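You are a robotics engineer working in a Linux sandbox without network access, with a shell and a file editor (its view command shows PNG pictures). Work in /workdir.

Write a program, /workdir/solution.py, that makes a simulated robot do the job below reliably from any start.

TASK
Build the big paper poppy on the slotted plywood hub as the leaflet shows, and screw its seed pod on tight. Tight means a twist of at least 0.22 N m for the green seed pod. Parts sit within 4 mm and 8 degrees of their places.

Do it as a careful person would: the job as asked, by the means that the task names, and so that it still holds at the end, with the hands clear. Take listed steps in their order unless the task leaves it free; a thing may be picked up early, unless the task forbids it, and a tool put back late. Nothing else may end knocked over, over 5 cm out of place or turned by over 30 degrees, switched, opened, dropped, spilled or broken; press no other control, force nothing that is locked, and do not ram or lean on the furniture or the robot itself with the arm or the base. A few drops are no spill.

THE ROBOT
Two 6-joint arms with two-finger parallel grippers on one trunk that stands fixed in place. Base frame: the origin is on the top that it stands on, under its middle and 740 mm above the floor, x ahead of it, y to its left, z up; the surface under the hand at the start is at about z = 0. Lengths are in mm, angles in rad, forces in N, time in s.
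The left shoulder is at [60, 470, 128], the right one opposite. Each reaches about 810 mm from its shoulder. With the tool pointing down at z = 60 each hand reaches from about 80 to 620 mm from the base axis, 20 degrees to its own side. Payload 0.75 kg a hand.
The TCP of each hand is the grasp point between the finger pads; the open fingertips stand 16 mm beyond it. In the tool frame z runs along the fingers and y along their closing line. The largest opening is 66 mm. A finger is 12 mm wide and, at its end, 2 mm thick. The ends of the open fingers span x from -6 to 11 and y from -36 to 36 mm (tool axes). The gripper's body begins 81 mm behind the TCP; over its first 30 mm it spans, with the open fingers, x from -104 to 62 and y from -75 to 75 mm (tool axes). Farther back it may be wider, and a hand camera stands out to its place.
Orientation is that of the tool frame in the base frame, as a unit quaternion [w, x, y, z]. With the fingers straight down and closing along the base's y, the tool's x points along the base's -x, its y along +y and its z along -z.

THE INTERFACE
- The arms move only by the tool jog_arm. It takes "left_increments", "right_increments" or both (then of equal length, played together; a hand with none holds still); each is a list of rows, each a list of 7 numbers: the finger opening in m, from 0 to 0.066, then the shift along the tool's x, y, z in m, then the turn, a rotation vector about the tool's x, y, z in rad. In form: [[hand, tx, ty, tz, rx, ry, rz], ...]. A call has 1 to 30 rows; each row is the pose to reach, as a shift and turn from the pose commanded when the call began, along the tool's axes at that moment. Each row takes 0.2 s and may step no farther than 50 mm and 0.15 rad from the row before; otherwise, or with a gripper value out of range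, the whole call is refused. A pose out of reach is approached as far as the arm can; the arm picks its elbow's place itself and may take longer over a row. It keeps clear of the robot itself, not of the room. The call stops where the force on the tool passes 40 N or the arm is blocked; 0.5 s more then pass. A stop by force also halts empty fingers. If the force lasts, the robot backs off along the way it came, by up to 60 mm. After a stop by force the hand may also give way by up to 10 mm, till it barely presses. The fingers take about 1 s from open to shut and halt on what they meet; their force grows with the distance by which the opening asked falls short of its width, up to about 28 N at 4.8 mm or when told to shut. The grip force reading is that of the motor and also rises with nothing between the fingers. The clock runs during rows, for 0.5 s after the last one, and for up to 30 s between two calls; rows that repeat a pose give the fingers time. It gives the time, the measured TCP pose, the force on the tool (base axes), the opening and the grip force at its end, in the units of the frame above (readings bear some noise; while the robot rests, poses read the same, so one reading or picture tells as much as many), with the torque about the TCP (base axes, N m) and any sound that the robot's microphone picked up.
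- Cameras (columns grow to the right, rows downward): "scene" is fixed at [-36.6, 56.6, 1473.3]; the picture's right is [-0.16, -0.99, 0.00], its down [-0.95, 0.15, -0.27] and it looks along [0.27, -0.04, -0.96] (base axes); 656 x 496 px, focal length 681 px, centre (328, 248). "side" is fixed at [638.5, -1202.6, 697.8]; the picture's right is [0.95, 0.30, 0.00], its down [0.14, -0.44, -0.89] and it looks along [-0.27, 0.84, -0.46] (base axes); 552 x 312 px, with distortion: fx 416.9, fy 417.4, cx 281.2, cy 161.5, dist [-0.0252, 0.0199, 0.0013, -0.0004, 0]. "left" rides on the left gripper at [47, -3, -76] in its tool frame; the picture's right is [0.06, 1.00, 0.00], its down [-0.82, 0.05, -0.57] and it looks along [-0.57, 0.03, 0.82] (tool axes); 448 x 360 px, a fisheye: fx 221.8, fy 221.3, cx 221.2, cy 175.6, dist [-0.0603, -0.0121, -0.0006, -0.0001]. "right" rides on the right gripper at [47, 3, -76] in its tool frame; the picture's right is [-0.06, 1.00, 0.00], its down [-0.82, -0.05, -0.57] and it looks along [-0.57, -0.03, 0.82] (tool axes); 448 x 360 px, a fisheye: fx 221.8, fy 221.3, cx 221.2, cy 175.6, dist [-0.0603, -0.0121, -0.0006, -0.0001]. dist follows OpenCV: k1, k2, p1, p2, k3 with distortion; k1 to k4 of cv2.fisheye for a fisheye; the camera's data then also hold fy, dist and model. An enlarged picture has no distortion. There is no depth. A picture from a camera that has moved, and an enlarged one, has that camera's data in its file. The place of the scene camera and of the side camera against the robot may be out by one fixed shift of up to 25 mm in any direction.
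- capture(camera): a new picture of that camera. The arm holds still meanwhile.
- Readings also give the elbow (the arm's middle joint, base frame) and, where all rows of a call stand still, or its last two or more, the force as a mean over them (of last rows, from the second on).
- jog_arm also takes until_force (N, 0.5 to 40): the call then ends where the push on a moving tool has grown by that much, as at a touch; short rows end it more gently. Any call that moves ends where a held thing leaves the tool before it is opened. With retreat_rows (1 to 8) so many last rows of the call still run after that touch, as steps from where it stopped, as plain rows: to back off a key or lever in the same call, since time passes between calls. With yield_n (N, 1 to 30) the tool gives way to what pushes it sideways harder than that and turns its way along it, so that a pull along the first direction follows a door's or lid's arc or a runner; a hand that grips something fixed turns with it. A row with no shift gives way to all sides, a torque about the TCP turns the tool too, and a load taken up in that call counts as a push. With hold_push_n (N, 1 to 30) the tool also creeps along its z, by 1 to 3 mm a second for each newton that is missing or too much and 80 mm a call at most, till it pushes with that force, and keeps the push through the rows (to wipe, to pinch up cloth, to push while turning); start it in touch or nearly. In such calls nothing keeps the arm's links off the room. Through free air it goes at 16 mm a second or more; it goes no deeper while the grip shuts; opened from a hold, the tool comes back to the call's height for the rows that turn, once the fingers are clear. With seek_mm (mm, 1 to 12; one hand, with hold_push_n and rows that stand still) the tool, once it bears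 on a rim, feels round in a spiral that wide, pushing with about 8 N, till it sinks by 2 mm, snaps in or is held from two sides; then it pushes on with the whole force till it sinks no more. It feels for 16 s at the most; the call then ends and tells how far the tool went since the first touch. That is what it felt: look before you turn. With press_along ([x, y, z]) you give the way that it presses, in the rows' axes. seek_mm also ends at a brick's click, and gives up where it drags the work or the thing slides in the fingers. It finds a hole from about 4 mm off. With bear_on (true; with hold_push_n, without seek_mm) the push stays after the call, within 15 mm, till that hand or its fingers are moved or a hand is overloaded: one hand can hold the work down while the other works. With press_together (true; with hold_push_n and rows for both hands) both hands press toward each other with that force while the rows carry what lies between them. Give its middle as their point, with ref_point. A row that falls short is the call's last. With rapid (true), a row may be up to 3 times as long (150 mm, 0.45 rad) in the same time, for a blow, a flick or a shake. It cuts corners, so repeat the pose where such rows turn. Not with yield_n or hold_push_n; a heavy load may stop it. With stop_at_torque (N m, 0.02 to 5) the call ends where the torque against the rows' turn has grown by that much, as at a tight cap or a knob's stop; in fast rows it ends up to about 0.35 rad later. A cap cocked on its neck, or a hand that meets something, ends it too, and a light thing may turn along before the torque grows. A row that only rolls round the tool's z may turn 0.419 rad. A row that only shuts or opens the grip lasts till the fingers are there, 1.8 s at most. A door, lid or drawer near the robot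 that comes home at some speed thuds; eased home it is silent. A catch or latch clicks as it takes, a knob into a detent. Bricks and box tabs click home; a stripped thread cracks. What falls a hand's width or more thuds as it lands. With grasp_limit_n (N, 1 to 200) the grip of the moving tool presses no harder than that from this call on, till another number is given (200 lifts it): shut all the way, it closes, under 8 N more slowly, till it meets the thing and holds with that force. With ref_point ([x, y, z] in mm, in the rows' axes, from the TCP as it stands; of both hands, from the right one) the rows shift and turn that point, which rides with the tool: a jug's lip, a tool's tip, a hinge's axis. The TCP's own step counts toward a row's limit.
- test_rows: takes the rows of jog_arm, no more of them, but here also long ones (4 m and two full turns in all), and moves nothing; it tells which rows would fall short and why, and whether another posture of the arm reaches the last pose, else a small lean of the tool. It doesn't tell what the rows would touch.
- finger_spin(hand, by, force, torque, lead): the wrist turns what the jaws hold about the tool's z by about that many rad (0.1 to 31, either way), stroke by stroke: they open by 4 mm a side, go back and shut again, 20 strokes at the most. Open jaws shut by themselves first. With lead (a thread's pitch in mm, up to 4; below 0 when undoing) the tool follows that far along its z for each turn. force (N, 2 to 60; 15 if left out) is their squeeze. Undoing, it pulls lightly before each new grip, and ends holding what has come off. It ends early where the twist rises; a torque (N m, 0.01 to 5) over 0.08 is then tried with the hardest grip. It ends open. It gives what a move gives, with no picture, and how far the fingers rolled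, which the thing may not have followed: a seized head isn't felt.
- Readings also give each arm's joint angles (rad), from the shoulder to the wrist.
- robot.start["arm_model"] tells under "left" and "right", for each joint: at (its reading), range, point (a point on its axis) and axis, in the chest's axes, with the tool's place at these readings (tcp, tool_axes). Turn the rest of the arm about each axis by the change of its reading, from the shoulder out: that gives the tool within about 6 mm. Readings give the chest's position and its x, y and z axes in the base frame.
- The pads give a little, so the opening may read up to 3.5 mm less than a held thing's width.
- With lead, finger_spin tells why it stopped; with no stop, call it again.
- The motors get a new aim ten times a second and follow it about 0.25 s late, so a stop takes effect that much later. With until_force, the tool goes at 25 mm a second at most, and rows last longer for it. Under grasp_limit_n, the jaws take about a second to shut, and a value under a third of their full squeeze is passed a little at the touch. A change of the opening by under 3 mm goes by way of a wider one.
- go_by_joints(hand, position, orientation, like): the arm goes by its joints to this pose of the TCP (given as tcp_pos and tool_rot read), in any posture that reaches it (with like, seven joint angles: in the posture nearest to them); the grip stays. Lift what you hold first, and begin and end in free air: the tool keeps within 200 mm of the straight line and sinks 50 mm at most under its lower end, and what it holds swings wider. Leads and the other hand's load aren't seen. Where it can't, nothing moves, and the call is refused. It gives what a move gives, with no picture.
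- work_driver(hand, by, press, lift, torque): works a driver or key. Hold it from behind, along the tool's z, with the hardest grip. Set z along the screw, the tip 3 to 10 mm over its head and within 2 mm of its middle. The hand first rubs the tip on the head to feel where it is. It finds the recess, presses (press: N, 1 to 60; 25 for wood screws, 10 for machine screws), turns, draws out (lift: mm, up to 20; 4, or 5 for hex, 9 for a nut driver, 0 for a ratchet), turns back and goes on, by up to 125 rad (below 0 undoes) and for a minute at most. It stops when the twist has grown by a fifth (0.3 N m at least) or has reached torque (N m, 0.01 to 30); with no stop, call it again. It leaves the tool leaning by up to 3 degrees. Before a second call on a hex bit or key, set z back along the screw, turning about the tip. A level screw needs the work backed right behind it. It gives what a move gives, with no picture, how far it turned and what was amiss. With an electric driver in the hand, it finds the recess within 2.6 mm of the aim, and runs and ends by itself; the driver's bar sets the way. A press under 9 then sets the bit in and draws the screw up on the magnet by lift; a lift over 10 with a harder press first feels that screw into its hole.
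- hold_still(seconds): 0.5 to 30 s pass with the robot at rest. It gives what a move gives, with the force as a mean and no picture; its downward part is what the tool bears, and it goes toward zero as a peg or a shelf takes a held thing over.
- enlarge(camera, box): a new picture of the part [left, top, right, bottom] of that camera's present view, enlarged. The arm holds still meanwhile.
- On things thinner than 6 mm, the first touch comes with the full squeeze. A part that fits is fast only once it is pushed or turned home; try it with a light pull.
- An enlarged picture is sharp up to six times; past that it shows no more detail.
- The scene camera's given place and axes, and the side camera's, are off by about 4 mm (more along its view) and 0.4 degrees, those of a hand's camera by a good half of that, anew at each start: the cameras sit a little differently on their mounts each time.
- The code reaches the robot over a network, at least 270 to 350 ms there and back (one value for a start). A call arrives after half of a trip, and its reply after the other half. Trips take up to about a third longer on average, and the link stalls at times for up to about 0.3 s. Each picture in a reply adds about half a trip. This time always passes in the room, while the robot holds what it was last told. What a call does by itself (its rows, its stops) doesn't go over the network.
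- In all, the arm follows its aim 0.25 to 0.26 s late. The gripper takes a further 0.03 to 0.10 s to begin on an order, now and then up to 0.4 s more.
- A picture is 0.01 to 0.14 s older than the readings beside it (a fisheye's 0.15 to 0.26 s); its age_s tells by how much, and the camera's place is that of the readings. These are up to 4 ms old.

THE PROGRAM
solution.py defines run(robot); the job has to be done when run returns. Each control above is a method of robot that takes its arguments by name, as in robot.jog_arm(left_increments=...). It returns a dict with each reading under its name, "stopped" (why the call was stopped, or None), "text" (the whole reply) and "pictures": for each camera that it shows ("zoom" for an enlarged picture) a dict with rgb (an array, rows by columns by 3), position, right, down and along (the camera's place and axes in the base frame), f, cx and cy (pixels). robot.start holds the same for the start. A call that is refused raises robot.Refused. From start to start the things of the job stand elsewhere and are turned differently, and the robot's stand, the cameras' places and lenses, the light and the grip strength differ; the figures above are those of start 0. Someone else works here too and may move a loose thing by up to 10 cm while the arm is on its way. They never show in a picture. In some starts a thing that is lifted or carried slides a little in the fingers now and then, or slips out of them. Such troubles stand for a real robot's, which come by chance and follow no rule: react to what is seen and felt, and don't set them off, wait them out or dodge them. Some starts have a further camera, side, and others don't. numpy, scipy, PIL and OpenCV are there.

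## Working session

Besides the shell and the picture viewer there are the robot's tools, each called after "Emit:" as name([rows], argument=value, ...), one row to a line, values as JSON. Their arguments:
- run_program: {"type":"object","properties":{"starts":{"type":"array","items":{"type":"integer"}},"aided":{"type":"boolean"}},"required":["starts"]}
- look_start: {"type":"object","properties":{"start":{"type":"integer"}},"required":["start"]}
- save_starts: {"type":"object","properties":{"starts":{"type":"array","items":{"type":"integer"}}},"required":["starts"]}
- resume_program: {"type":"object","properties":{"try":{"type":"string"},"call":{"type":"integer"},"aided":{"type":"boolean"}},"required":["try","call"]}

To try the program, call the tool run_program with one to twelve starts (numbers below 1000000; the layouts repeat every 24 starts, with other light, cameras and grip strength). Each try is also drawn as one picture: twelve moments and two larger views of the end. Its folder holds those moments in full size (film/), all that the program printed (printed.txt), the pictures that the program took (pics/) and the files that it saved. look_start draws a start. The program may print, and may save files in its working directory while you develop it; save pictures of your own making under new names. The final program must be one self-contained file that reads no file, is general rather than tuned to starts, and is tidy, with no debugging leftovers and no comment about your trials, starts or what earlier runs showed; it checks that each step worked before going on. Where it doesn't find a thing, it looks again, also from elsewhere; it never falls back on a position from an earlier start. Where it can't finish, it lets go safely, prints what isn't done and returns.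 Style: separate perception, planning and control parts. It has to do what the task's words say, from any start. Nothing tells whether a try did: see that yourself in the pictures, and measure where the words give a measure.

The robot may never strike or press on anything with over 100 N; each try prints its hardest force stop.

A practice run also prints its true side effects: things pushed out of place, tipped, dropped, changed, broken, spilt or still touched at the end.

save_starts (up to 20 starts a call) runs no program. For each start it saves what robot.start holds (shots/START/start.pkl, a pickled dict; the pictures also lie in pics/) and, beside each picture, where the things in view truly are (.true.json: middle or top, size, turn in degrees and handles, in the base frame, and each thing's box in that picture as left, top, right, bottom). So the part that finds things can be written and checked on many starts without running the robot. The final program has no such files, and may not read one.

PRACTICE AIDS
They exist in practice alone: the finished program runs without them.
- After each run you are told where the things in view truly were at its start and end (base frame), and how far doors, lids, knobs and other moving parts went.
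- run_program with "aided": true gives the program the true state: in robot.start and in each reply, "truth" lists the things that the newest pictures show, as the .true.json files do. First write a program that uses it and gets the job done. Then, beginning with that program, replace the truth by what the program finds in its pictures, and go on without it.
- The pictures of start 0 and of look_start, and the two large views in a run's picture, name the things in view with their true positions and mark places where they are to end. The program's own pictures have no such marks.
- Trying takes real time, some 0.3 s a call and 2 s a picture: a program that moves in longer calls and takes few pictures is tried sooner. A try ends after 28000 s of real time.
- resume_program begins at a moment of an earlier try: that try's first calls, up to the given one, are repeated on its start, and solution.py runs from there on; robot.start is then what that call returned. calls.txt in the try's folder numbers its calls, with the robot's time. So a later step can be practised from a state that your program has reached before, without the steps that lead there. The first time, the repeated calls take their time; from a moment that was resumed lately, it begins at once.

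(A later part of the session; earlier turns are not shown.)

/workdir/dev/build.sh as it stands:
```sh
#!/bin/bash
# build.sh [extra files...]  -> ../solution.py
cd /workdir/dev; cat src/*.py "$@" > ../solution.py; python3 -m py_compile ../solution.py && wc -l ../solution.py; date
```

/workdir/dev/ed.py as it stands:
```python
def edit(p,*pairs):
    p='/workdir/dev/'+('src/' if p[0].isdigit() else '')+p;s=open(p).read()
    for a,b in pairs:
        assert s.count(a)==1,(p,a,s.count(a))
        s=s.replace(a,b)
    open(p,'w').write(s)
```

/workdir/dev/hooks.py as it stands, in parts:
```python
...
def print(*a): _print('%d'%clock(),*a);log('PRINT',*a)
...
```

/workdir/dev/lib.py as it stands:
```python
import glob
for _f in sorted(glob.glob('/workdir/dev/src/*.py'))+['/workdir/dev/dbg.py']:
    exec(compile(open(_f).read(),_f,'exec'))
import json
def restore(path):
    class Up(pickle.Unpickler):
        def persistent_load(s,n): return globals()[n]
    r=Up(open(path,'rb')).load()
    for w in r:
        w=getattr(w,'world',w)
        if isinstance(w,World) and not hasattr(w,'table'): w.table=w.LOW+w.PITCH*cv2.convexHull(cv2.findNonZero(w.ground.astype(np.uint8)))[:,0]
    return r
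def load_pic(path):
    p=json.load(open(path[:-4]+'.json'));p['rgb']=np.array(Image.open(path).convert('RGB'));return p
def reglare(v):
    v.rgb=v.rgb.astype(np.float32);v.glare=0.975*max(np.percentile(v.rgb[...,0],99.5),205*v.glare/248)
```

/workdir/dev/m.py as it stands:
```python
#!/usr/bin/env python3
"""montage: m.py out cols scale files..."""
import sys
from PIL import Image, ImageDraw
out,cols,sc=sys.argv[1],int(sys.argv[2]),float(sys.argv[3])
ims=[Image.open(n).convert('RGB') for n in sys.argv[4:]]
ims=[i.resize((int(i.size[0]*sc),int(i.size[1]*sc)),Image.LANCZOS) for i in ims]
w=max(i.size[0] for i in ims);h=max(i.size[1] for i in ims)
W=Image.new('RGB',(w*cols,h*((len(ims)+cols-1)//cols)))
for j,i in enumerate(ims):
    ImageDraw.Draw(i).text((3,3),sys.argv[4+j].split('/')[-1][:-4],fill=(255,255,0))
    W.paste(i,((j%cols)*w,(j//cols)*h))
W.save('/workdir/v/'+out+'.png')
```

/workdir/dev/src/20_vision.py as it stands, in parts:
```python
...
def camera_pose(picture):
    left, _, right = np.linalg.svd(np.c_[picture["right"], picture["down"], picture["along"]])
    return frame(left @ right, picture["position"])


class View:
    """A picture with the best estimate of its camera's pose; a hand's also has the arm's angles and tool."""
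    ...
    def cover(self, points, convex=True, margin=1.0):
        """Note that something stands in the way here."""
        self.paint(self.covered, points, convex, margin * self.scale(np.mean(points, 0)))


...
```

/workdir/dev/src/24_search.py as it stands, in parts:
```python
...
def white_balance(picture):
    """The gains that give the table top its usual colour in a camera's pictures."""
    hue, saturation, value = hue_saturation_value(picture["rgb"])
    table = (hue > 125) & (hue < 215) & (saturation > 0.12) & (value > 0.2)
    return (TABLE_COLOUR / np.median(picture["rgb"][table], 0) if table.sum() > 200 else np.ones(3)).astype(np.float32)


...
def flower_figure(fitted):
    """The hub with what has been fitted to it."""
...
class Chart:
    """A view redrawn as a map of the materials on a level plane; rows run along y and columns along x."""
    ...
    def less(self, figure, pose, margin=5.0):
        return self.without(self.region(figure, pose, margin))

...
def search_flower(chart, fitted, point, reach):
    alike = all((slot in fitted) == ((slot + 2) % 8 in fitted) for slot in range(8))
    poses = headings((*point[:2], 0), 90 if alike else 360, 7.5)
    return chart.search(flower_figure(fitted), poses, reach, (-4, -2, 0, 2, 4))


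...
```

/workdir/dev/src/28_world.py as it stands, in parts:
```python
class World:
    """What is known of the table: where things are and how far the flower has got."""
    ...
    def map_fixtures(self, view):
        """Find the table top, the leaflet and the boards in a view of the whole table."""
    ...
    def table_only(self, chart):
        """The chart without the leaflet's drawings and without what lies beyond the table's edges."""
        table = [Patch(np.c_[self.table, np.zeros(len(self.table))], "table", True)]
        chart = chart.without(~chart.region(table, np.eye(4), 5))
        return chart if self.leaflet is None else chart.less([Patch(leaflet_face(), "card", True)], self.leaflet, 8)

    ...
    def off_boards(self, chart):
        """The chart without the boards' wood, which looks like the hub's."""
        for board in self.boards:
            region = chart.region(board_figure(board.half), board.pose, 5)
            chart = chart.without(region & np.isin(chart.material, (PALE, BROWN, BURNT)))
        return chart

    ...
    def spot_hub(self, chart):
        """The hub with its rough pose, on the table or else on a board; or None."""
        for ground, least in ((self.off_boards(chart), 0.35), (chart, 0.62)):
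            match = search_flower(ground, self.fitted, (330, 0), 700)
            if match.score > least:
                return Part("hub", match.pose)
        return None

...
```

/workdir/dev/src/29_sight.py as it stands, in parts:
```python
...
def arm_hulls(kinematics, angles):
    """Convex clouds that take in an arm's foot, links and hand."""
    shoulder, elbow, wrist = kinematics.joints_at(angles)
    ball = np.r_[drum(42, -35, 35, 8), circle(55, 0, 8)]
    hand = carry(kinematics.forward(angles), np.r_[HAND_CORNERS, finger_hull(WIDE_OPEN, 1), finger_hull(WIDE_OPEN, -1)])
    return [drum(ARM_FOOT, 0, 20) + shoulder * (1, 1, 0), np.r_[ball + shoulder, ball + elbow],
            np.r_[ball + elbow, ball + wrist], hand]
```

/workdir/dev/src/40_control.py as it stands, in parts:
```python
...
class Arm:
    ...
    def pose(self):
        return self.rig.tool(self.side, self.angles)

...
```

```bash
cd /workdir; python3 dev/m.py chk 2 1.0 shots/311/pics/000_scene.png shots/317/pics/000_scene.png shots/318/pics/000_scene.png shots/307/pics/000_scene.png; cat dev/src/24_search.py | sed -n 1,140p
```

```text
# What a pixel shows ...
UNKNOWN, TABLE, PALE, CRIMSON, SCARLET, ORANGE, BLACK, LIME, BROWN, BURNT = range(10)
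# ... and how well that agrees with each shade that a part's figure is drawn in.
AGREEMENT = {name: np.array(row, np.float32) for name, row in {
    "large": (0, -1.5, -1.5, 1.0, 1.0, -0.3, 0, 0, 0, -1.5),
    "small": (0, -1.5, -1.0, -0.3, 1.0, 1.0, 0, 0, 0, 0.3),
    "black": (0, -1.5, -1.5, -0.2, -0.2, -0.5, 1.0, -1.0, 0, -2.5),
    "wood": (0, -1.5, 1.0, 0, 0, 0, 0, 0, 0, 1.0),
    "slot": (0, -3.0, -4.0, 0, 0, 0, 4.0, 0, 4.0, -4.0),
    "anthers": (0, -1.0, 0, -1.0, -1.0, -0.5, 0.2, 0.5, 1.0, 0),
    "green": (0, -0.7, -0.3, -1.0, -1.0, -1.0, -0.3, 1.0, 0, -0.3),
    "card": (0, -1.5, 0, 0, 0, 0, 0, 0, 0, 0),
    "table": (0, 1.0, -0.5, 0, 0, 0, 0, 0, 0, -0.5),
    "clear": (0, 1.0, 0.6, 0, 0, 0, -0.7, 0, 0, 0.6),
    "halo": (0, 0.3, 0, -0.2, -0.2, -0.2, -0.2, -0.2, 0, -0.2)}.items()}
SHADES = list(AGREEMENT)
TABLE_COLOUR = np.array([130.0, 168.0, 160.0])
PLAIN_COLOURS = np.float32([TABLE_COLOUR] * 3 + [(200, 40, 30)] * 3 + [(40, 40, 40), (150, 200, 90)]
                           + [TABLE_COLOUR] * 2)

Patch = namedtuple("Patch", "points shade convex")
Match = namedtuple("Match", "score pose clash")


def hue_saturation_value(rgb):
    hue, saturation, value = cv2.split(cv2.cvtColor(np.ascontiguousarray(rgb, np.float32) / 255, cv2.COLOR_RGB2HSV))
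    return (hue + 60) % 360 - 60, saturation, value


def white_balance(picture):
    """The gains that give the table top its usual colour in a camera's pictures."""
    hue, saturation, value = hue_saturation_value(picture["rgb"])
    table = (hue > 125) & (hue < 215) & (saturation > 0.12) & (value > 0.2)
    return (TABLE_COLOUR / np.median(picture["rgb"][table], 0) if table.sum() > 200 else np.ones(3)).astype(np.float32)


def classify(rgb, glare, spot=0):
    """The material at each pixel; warm patches up to spot pixels wide that are darker than all round are brown.

    Wood and orange paper look alike where strong light has burnt them out.
    """
    hue, saturation, value = hue_saturation_value(rgb)
    vivid = (hue < 24) & (saturation > 0.45)
    faded = (hue < 18) & (saturation > np.interp(hue, (8, 18), (0.22, 0.38))) & (value > 0.6)
    exposure = rgb[..., 0] / glare
    glaring = (hue < 45) & (saturation > 0.5) & (exposure > 1)
    washed_out = (hue < np.interp(saturation, (0.2, 0.3, 0.42), (38, 31, 27))) & (saturation > 0.2) & (exposure > 0.93)
    paper = (hue > -25) & (value > 0.3) & (vivid | faded | glaring | washed_out)
    green = (hue > np.where(exposure < 0.7, 55, 66)) & (hue <= 125) & ((exposure < 0.97) | (saturation > 0.28))
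    warm = (hue > 20) & (hue < 66) & ~green & (saturation > 0.27)
    lit_black = (hue < 22) & (saturation < 0.3) & (value < 0.6)
    sunken = value < 0.8 * cv2.morphologyEx(value, cv2.MORPH_CLOSE, np.ones((spot, spot), np.uint8)) if spot else False
    rules = ((TABLE, (hue > 125) & (hue < 215) & (saturation > 0.11) & (value > 0.23)),
             (BROWN, warm & sunken & (value > 0.2)),
             (CRIMSON, paper & (hue < 5.5)), (SCARLET, paper & (hue < 9)), (ORANGE, paper),
             (LIME, green & (saturation > 0.15) & (value > 0.3)),
             (BROWN, warm & (value > 0.26) & (value < 0.5)),
             (BLACK, lit_black | (value < np.where(saturation < 0.2, 0.5, 0.41))),
             (BURNT, (hue < 75) & (saturation > 0.1) & (exposure > 0.96)))
    return np.select([mask for _, mask in rules], [material for material, _ in rules], PALE).astype(np.uint8)


def plain(view):
    """The view in flat colours, without shadows or grain for an outline to catch on."""
    flat = copy.copy(view)
    flat.rgb = cv2.GaussianBlur(PLAIN_COLOURS[classify(view.rgb, view.glare)], (0, 0), 1.0)
    return flat


def petal_figure(kind):
    blade = BLADES[kind]
    return [Patch(blade.border, "black", False), Patch(blade.coloured, kind, False), Patch(PEG_CORNERS, "black", True)]


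FIGURES = {"large": petal_figure("large"), "small": petal_figure("small"),
           "ring": [Patch(drum(RING_RADIUS, 0, 8), "anthers", True), Patch(circle(RING_CORE, RING_TOP), "black", True)],
           "pod": [Patch(np.concatenate([circle(*ring) for ring in POD_PROFILE]), "green", True)]}


def flower_figure(fitted):
    """The hub with what has been fitted to it."""
    figure = [Patch(drum(HUB_RADIUS, 0, HUB_TOP, 36), "wood", True)]
    figure += [Patch(carry(slot, rectangle(*SLOT_HALF, HUB_TOP - SLOT_FLOOR)), "slot", True) for slot in SLOTS]
    figure += [Patch(drum(BOSS_RADIUS, HUB_TOP, BOSS_TOP), "wood", True)]
    return figure + [patch._replace(points=carry(pose, patch.points))
                     for place, (kind, pose) in RESTING.items() if place in fitted for patch in FIGURES[kind]]


def leaflet_face(top=LEAFLET_HEIGHT, half=LEAFLET_HALF):
    return np.array([(z * np.tan(LEAFLET_LEAN), y, z) for y, z in ((half, 0), (half, top), (-half, top), (-half, 0))])


class Chart:
    """A view redrawn as a map of the materials on a level plane; rows run along y and columns along x."""

    def __init__(self, view, low, high, height=10.0, pitch=2.0):
        self.eye, self.low, self.height, self.pitch = view.pose[:3, 3], np.array(low, float), height, pitch
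        x, y = np.meshgrid(np.arange(low[0], high[0], pitch), np.arange(low[1], high[1], pitch))
        pixels = view.project(np.dstack([x, y, np.full_like(x, height, dtype=float)]))
        steep = np.hypot(x - self.eye[0], y - self.eye[1]) < 2 * (self.eye[2] - height)
        self.rgb = view.colours(pixels)
        self.material = classify(self.rgb, view.glare, int(28 / pitch)) * (view.shows(pixels) & steep)

    @classmethod
    def around(cls, view, point, radius, height=10.0, pitch=2.0):
        return cls(view, point[:2] - radius, point[:2] + radius, height, pitch)

    def cells(self, points):
        """Where points in space appear on the chart."""
        rays = points - self.eye
        reach = (self.height - self.eye[2]) / np.minimum(rays[:, 2:], -20.0)
        return (self.eye[:2] + reach * rays[:, :2] - self.low) / self.pitch

    def point(self, cell, height):
        """The point at some height that appears in a cell."""
        ray = np.r_[self.low + np.multiply(cell, self.pitch), self.height] - self.eye
        return self.eye + ray * (height - self.eye[2]) / ray[2]

    def polygons(self, figure, pose):
        for patch in figure:
            corners = np.rint(self.cells(carry(pose, patch.points)) * 8).astype(np.int32)
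            yield cv2.convexHull(corners)[:, 0] if patch.convex else corners

    def region(self, figure, pose, margin):
        mask = np.zeros_like(self.material)
        for polygon in self.polygons(figure, pose):
            cv2.fillPoly(mask, [polygon], 1, shift=3)
            cv2.polylines(mask, [polygon], True, 1, int(2 * margin / self.pitch), shift=3)
        return mask > 0

    def without(self, mask):
        """The chart with a region that is accounted for taken off."""
        rest = copy.copy(self)
        rest.material = self.material * ~mask
        return rest

    def less(self, figure, pose, margin=5.0):
        return self.without(self.region(figure, pose, margin))
```

View /workdir/v/chk.png

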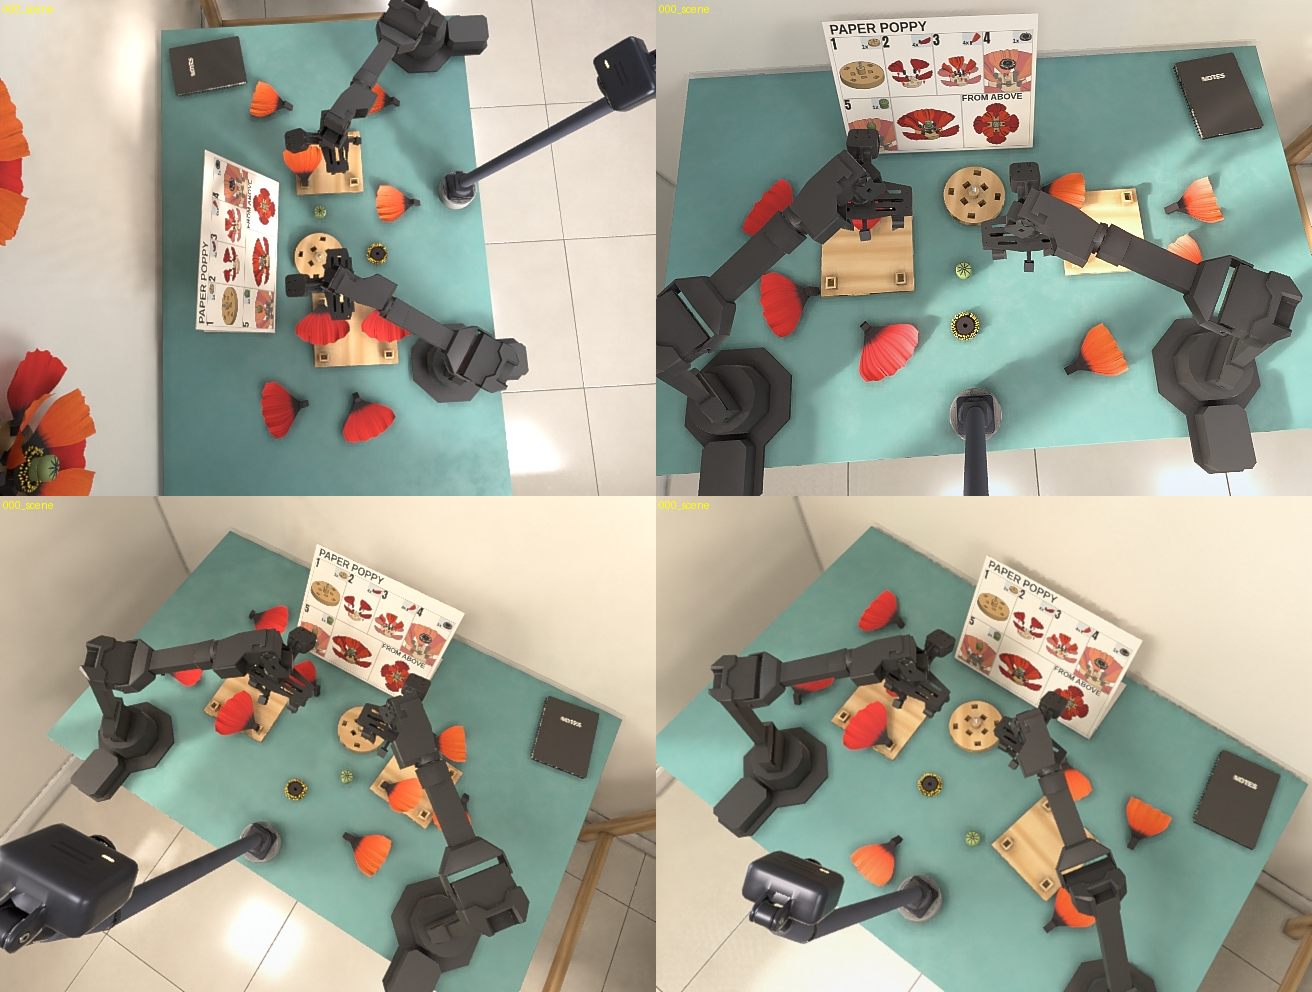

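```bash
cd /workdir/dev; export OMP_NUM_THREADS=1; sed -n 140,260p src/24_search.py; cat > t_hubm.py <<'E'
import sys,glob
exec(open('/workdir/dev/lib.py').read())
cv2.setNumThreads(1)
fs=sorted(glob.glob('../runs/04[57]_start*/state0002.pkl')+glob.glob('../runs/050_start*/state0002.pkl'))
for f in fs[int(sys.argv[1])::2]:
    b,start=restore(f);w=World();p=start['pictures']['scene'];v=View(p,camera_pose(p),white_balance(p))
    for a in b.arms.values():
        for hull in arm_hulls(a.kin,a.angles): v.cover(hull)
    w.map_fixtures(v)
    ch=w.off_boards(w.table_only(Chart(v,w.LOW,w.HIGH,10.0,w.PITCH)))
    m=search_flower(ch,set(),(330,0),700)
    m2=search_flower(ch.less(flower_figure(set()),m.pose,20),set(),(330,0),700)
    print(f.split('/')[2],round(m.score,2),m.pose[:2,3].round(),round(m2.score,2),m2.pose[:2,3].round(),flush=True)
E
(timeout 200 python3 t_hubm.py 0 > /tmp/a0.txt 2>&1 & timeout 200 python3 t_hubm.py 1 > /tmp/a1.txt 2>&1; wait); sort /tmp/a0.txt /tmp/a1.txt
```

```text
        return self.without(self.region(figure, pose, margin))

    def match(self, figure, pose, reach):
        """Shift a figure by up to reach mm to where it agrees best; a score of 1 is full agreement."""
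        polygons = list(self.polygons(figure, pose))
        halo, play = int(8 / self.pitch), int(reach / self.pitch)
        corner = np.concatenate(polygons).min(0) // 8 - halo
        size = np.concatenate(polygons).max(0) // 8 + halo + 2 - corner
        drawing = np.full(size[::-1], 255, np.uint8)
        for polygon, patch in zip(polygons, figure):
            cv2.fillPoly(drawing, [(polygon - 8 * corner).astype(np.int32)], SHADES.index(patch.shade), shift=3)
        near = cv2.erode(drawing, cv2.getStructuringElement(cv2.MORPH_ELLIPSE, (2 * halo + 1,) * 2)) < 255
        drawing[near & (drawing == 255)] = SHADES.index("halo")
        window = cv2.warpAffine(self.material, np.c_[np.eye(2), play - corner], tuple(map(int, size + 2 * play)),
                                flags=cv2.INTER_NEAREST, borderValue=UNKNOWN)
        layers = [(AGREEMENT[SHADES[k]], (drawing == k).astype(np.float32)) for k in np.unique(drawing)[:-1]]
        full = sum(weights.max() * mask.sum() for weights, mask in layers)
        scores = sum(cv2.matchTemplate(weights[window], mask, cv2.TM_CCORR) for weights, mask in layers)
        ramp = np.abs(np.arange(-play, play + 1)) * 1e-6 * full
        _, top, _, (column, row) = cv2.minMaxLoc(scores - ramp - ramp[:, None])
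        under = window[row:row + size[1], column:column + size[0]]
        clash = -sum((np.minimum(weights, 0)[under] * mask).sum() for weights, mask in layers)
        nearness = (self.eye[2] - carry(pose, figure[0].points)[:, 2].mean()) / (self.eye[2] - self.height)
        return Match(top / full, shift(*(np.array([column, row]) - play) * self.pitch * nearness) @ pose, clash / full)

    def search(self, figure, poses, reach, turns=(0,)):
        """The best match among some poses, refined by small turns about the figure's middle."""
        best = max((self.match(figure, pose, reach) for pose in poses), key=lambda match: match.score)
        middle = shift(*carry(best.pose, figure[0].points.mean(0)))
        turned = [middle @ frame(rot_z(turn * DEG)) @ inverse(middle) @ best.pose for turn in turns]
        return max((self.match(figure, pose, min(reach, 20 + reach / 10)) for pose in turned),
                   key=lambda match: match.score)


def headings(point, span, step):
    return [frame(rot_z(yaw * DEG), point) for yaw in np.arange(-span / 2, span / 2, step)]


def search_leaflet(chart):
    front = rectangle(40, LEAFLET_HALF + 50) + (-40, 0, 0)
    figure = [Patch(np.r_[front, leaflet_face(120, LEAFLET_HALF + 50)], "table", True),
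              Patch(leaflet_face(160), "card", True)]
    return chart.search(figure, headings((550, 0, 0), 60, 5), 300, range(-3, 4))


def board_figure(half):
    return [Patch(rectangle(*half, BOARD_TOP), "wood", True)]


def search_boards(chart):
    """Both boards; either size is tried first, since petals may hide which is which."""
    tries = []
    for halves in (BOARD_HALVES, BOARD_HALVES[::-1]):
        rest, matches = chart, {}
        for half in halves:
            figure = [Patch(rectangle(half[0] + 15, half[1] + 15), "table", True)] + board_figure(half)
            matches[half] = rest.search(figure, headings((300, 0, 0), 180, 10), 600, range(-6, 7, 2))
            rest = rest.less(board_figure(half), matches[half].pose)
        tries.append(matches)
    best = max(tries, key=lambda matches: sum(match.score for match in matches.values()))
    return [Board(match.pose, half) for half, match in best.items() if match.score > 0.25]


def search_round(chart, kind, point, reach):
    """The ring or the pod."""
    surround = Patch(circle((RING_RADIUS if kind == "ring" else POD_RADIUS) + 10, 8), "clear", True)
    return chart.search([surround] + FIGURES[kind], [shift(*point[:2])], reach)


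def anther_cells(chart):
    """The cells of the largest cluster of yellow specks on black, or None if that is too small for the ring's."""
    def grown(mask, by):
        return cv2.dilate(mask.astype(np.uint8), np.ones((2 * round(by / chart.pitch) + 1,) * 2))
    hue, saturation, value = hue_saturation_value(chart.rgb)
    yellow = (hue > 43) & (hue < 63) & (saturation > 0.35) & (value > 0.5) & (chart.material != UNKNOWN)
    yellow &= grown(chart.material == BLACK, 4) > 0
    labels = cv2.connectedComponents(grown(yellow, 7))[1]
    cells = np.argwhere(yellow & (labels == np.bincount(labels[yellow], minlength=1).argmax()))[:, ::-1]
    return cells if len(cells) * chart.pitch ** 2 > 120 else None


def search_anthers(chart):
    """Poses at which the ring's anthers would spread as those on a chart do, the likeliest first."""
    def spread(cells):
        sizes, axes = np.linalg.eigh(np.cov(cells.T))
        return axes * np.sqrt(np.abs(sizes)) @ axes.T

    def misfit(pose):
        return np.linalg.norm(spread(chart.cells(carry(pose, ANTHERS))) - seen)
    cells = anther_cells(chart)
    if cells is None:
        return []
    seen, centred = spread(cells), shift(*-ANTHERS.mean(0))
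    choices = [[frame(rot_z(yaw * DEG) @ rot_y(pitch * DEG), chart.point(cells.mean(0), height)) @ centred
                for pitch in range(10, 101, 10) for height in range(15, 90, 10)] for yaw in range(0, 360, 15)]
    return sorted((min(poses, key=misfit) for poses in choices), key=misfit)


def search_flower(chart, fitted, point, reach):
    alike = all((slot in fitted) == ((slot + 2) % 8 in fitted) for slot in range(8))
    poses = headings((*point[:2], 0), 90 if alike else 360, 7.5)
    return chart.search(flower_figure(fitted), poses, reach, (-4, -2, 0, 2, 4))


def search_petals(chart):
    """The kinds and matches of all petals on a chart, the plainest first."""
    found, tried = [], np.zeros_like(chart.material)
    for _ in range(16):
        paper = np.isin(chart.material, (CRIMSON, SCARLET, ORANGE)) & (tried == 0)
        _, depth, _, cell = cv2.minMaxLoc(cv2.distanceTransform(paper.astype(np.uint8), cv2.DIST_L2, 3))
        if depth * chart.pitch < 10:
            break
        matches = {}
        for kind, blade in BLADES.items():
            poses = [pose for yaw in np.arange(0, 360, 15) * DEG
                     for pose in (blade.lying(yaw), frame(rot_z(yaw) @ rot_y(SOCKET_PITCH), (0, 0, BOARD_TOP)))]
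            middles = [carry(pose, blade.middle) for pose in poses]
            poses = [shift(*(chart.point(cell, middle[2]) - middle)) @ pose for pose, middle in zip(poses, middles)]
            matches[kind] = chart.search(FIGURES[kind], poses, 44, (-9, -6, -3, 0, 3, 6, 9))
        kind = max(matches, key=lambda kind: matches[kind].score * np.ptp(BLADES[kind].border[:, 1]))
        if matches[kind].score > 0.3:
045_start17 0.51 [354.  -2.] 0.36 [ 680. -528.]
045_start18 0.84 [ 404. -100.] 0.21 [ 714. -430.]
045_start48 0.68 [ 422. -102.] 0.36 [ 696. -618.]
045_start75 0.83 [ 462. -142.] 0.16 [ -90. -486.]
045_start77 0.37 [ 702. -628.] 0.24 [ 722. -100.]
045_start79 0.84 [398.  62.] 0.36 [ 712. -522.]
045_start82 0.63 [366.   8.] 0.35 [ 666. -524.]
045_start86 0.86 [296. -52.] 0.44 [-50.  -6.]
045_start87 0.78 [344.  42.] 0.35 [ 660. -524.]
045_start88 0.84 [142.  92.] 0.36 [ 688. -490.]
045_start94 0.7 [326.  -4.] 0.34 [ 700. -538.]
045_start95 0.83 [396. 166.] 0.36 [ 680. -432.]
047_start144 0.6 [432. -96.] 0.15 [ 664. -618.]
047_start146 0.83 [358.  86.] 0.22 [ -20. -564.]
047_start147 0.84 [ 478. -132.] 0.14 [ -52. -472.]
047_start149 0.34 [ 678. -632.] 0.27 [492. -24.]
047_start151 0.46 [390.  64.] 0.37 [ 690. -520.]
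047_start154 0.73 [370.  -4.] 0.36 [ 706. -536.]
047_start157 0.79 [420. -18.] 0.36 [ 630. -592.]
047_start159 0.71 [338.  30.] 0.35 [ 708. -536.]
047_start161 0.61 [354.  -2.] 0.37 [ 722. -512.]
047_start163 0.79 [408. 146.] 0.34 [ 614. -478.]
047_start165 0.87 [480.  40.] 0.34 [ 658. -522.]
047_start167 0.84 [386. 166.] 0.36 [ 650. -426.]
050_start206 0.86 [300. -46.] 0.36 [ 652. -624.]
050_start210 0.84 [396. -86.] 0.25 [ 662. -354.]
050_start217 0.71 [298. -74.] 0.38 [ 692. -626.]
050_start218 0.82 [348.  64.] 0.36 [ 666. -538.]
050_start220 0.87 [364.  -4.] 0.36 [ 704. -582.]
050_start222 0.77 [400. -66.] 0.37 [ 672. -574.]
050_start224 0.37 [ 688. -518.] 0.26 [-86. 490.]
050_start225 0.74 [ 378. -142.] 0.22 [ 690. -376.]
050_start227 0.35 [ 664. -442.] 0.39 [466.  74.]
050_start228 0.58 [370. 194.] 0.35 [ 714. -424.]
050_start229 0.86 [416.   2.] 0.38 [ 686. -556.]
050_start230 0.86 [318. -50.] 0.4 [ -44. -218.]
```

```bash
cd /workdir/dev; cat > /tmp/e.py <<'E'
from ed import edit
edit('src/28_world.py',
('''        for ground, least in ((self.off_boards(chart), 0.35), (chart, 0.62)):
''','''        enough = 0.35 if self.fitted else 0.45  # a bare hub's slots agree with anything that is black
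        for ground, least in ((self.off_boards(chart), enough), (chart, 0.62)):
'''))
E
PYTHONPATH=.:$PYTHONPATH python3 /tmp/e.py; grep -n -A8 "def spot_hub" src/28_world.py; ./build.sh; cp ../solution.py final_051.py; awk 'length>120{print FILENAME": "FNR}' ../solution.py; grep -n -i -E "pickle|open\(|truth|debug|dbg|TODO|start [0-9]|imwrite|\.save\(" ../solution.py; python3 -m pyflakes ../solution.py 2>&1 | head; diff final_048.py final_051.py; head -40 ../solution.py
```

```text
112:    def spot_hub(self, chart):
113-        """The hub with its rough pose, on the table or else on a board; or None."""
114-        enough = 0.35 if self.fitted else 0.45  # a bare hub's slots agree with anything that is black
115-        for ground, least in ((self.off_boards(chart), enough), (chart, 0.62)):
116-            match = search_flower(ground, self.fitted, (330, 0), 700)
117-            if match.score > least:
118-                return Part("hub", match.pose)
119-        return None
120-
2791 ../solution.py
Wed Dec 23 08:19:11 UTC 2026
python3.13: No module named pyflakes
655c655
< UNKNOWN, TABLE, PALE, CRIMSON, SCARLET, ORANGE, BLACK, LIME, BROWN = range(9)
---
> UNKNOWN, TABLE, PALE, CRIMSON, SCARLET, ORANGE, BLACK, LIME, BROWN, BURNT = range(10)
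658,668c658,668
<     "large": (0, -1.5, -1.5, 1.0, 1.0, -0.3, 0, 0, 0),
<     "small": (0, -1.5, -1.0, -0.3, 1.0, 1.0, 0, 0, 0),
<     "black": (0, -1.5, -1.5, -0.2, -0.2, -0.5, 1.0, -1.0, 0),
<     "wood": (0, -1.5, 1.0, 0, 0, 0, 0, 0, 0),
<     "slot": (0, -3.0, -4.0, 0, 0, 0, 4.0, 0, 4.0),
<     "anthers": (0, -1.0, 0, -1.0, -1.0, -0.5, 0.2, 0.5, 1.0),
<     "green": (0, -0.7, -0.3, -1.0, -1.0, -1.0, -0.3, 1.0, 0),
<     "card": (0, -1.5, 0, 0, 0, 0, 0, 0, 0),
<     "table": (0, 1.0, -0.5, 0, 0, 0, 0, 0, 0),
<     "clear": (0, 1.0, 0.6, 0, 0, 0, -0.7, 0, 0),
<     "halo": (0, 0.3, 0, -0.2, -0.2, -0.2, -0.2, -0.2, 0)}.items()}
---
>     "large": (0, -1.5, -1.5, 1.0, 1.0, -0.3, 0, 0, 0, -1.5),
>     "small": (0, -1.5, -1.0, -0.3, 1.0, 1.0, 0, 0, 0, 0.3),
>     "black": (0, -1.5, -1.5, -0.2, -0.2, -0.5, 1.0, -1.0, 0, -2.5),
>     "wood": (0, -1.5, 1.0, 0, 0, 0, 0, 0, 0, 1.0),
>     "slot": (0, -3.0, -4.0, 0, 0, 0, 4.0, 0, 4.0, -4.0),
>     "anthers": (0, -1.0, 0, -1.0, -1.0, -0.5, 0.2, 0.5, 1.0, 0),
>     "green": (0, -0.7, -0.3, -1.0, -1.0, -1.0, -0.3, 1.0, 0, -0.3),
>     "card": (0, -1.5, 0, 0, 0, 0, 0, 0, 0, 0),
>     "table": (0, 1.0, -0.5, 0, 0, 0, 0, 0, 0, -0.5),
>     "clear": (0, 1.0, 0.6, 0, 0, 0, -0.7, 0, 0, 0.6),
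>     "halo": (0, 0.3, 0, -0.2, -0.2, -0.2, -0.2, -0.2, 0, -0.2)}.items()}
671c671,672
< PLAIN_COLOURS = np.float32([TABLE_COLOUR] * 3 + [(200, 40, 30)] * 3 + [(40, 40, 40), (150, 200, 90), TABLE_COLOUR])
---
> PLAIN_COLOURS = np.float32([TABLE_COLOUR] * 3 + [(200, 40, 30)] * 3 + [(40, 40, 40), (150, 200, 90)]
>                            + [TABLE_COLOUR] * 2)
690c691,694
<     """The material at each pixel; warm patches up to spot pixels wide that are darker than all round are brown."""
---
>     """The material at each pixel; warm patches up to spot pixels wide that are darker than all round are brown.
> 
>     Wood and orange paper look alike where strong light has burnt them out.
>     """
699a704
>     lit_black = (hue < 22) & (saturation < 0.3) & (value < 0.6)
706c711,712
<              (BLACK, value < np.where(saturation < 0.2, 0.5, 0.41)))
---
>              (BLACK, lit_black | (value < np.where(saturation < 0.2, 0.5, 0.41))),
>              (BURNT, (hue < 75) & (saturation > 0.1) & (exposure > 0.96)))
1071c1077
<             chart = chart.without(region & np.isin(chart.material, (PALE, BROWN)))
---
>             chart = chart.without(region & np.isin(chart.material, (PALE, BROWN, BURNT)))
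1114c1120,1121
<         for ground, least in ((self.off_boards(chart), 0.35), (chart, 0.62)):
---
>         enough = 0.35 if self.fitted else 0.45  # a bare hub's slots agree with anything that is black
>         for ground, least in ((self.off_boards(chart), enough), (chart, 0.62)):
1351a1359,1365
> def squared(grip):
>     """A petal's pose in the tool's axes once the pads have turned its peg's flat sides square to them."""
>     side, pads = grip[:3, 1] * np.sign(grip[1, 1]), shift(PAD_X, 0, 12)
>     turn = np.cross(side, (0, 1, 0)) / np.sinc(np.arccos(min(side[1], 1)) / np.pi)
>     return pads @ frame(turn_matrix(turn)) @ inverse(pads) @ grip
> 
> 
1942,1943c1956,1957
<     def giving_up(self, move, grip):
<         """A move that puts a held part down on the table, for a fresh start."""
---
>     def giving_up(self, move, grip, taken_at):
>         """A move that puts a held part down for a fresh start; if no spot will do, from where the hand took it."""
1945c1959,1960
<         return aside or move._replace(place=None, goal=move.part.pose)
---
>         before, after = (carry(pose, self.cloud(move.part))[:, 2].min() for pose in (move.part.pose, taken_at @ grip))
>         return aside or move._replace(place=None, goal=shift(z=max(before - after, 0)) @ taken_at @ grip)
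2151c2166
<         self.holding = self.gap if abs(self.gap - width) < min(4, width / 4) else None
---
>         self.holding = min(self.gap, width) if abs(self.gap - width) < min(4, width / 4) else None
2231a2247
>         self.taken_at = None  # the tool's pose when it took that part
2397,2398c2413,2415
<         self.grip = inverse(arm.pose) @ part.pose
<         self.grip[1, 3] -= carry(self.grip, carry(grasp.tool, (PAD_X, 0, 12)))[1]
---
>         grip = inverse(arm.pose) @ part.pose
>         grip[1, 3] -= carry(grip, carry(grasp.tool, (PAD_X, 0, 12)))[1]
>         self.grip, self.taken_at = squared(grip) if petal else grip, arm.pose
2421c2438
<             self.move = self.planner.giving_up(self.move, self.grip)
---
>             self.move = self.planner.giving_up(self.move, self.grip, self.taken_at)
2716c2733
<                     self.move = self.planner.giving_up(move, self.grip)
---
>                     self.move = self.planner.giving_up(move, self.grip, self.taken_at)
"""Build the paper poppy: four large petals, four small petals, the stamen ring, the seed pod.

The file has five parts: geometry, perception, planning, control and the job itself.
Lengths are in mm and angles in rad; a pose is a 4 x 4 matrix in the robot's base frame.
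"""
import contextlib
import copy
import itertools
import re
from collections import Counter, namedtuple
from dataclasses import dataclass
from functools import lru_cache

import cv2
import numpy as np
from scipy.interpolate import CubicSpline
from scipy.optimize import least_squares
from scipy.spatial import cKDTree
from scipy.spatial.transform import Rotation

# ======================================================================================
# Geometry: poses, the parts' shapes and the arms' kinematics
# ======================================================================================

DEG = np.pi / 180
UP = np.array([0.0, 0.0, 1.0])
SIDES = ("left", "right")


def rot_x(angle):
    c, s = np.cos(angle), np.sin(angle)
    return np.array([[1, 0, 0], [0, c, -s], [0, s, c]])


def rot_y(angle):
    c, s = np.cos(angle), np.sin(angle)
    return np.array([[c, 0, s], [0, 1, 0], [-s, 0, c]])


def rot_z(angle):
```

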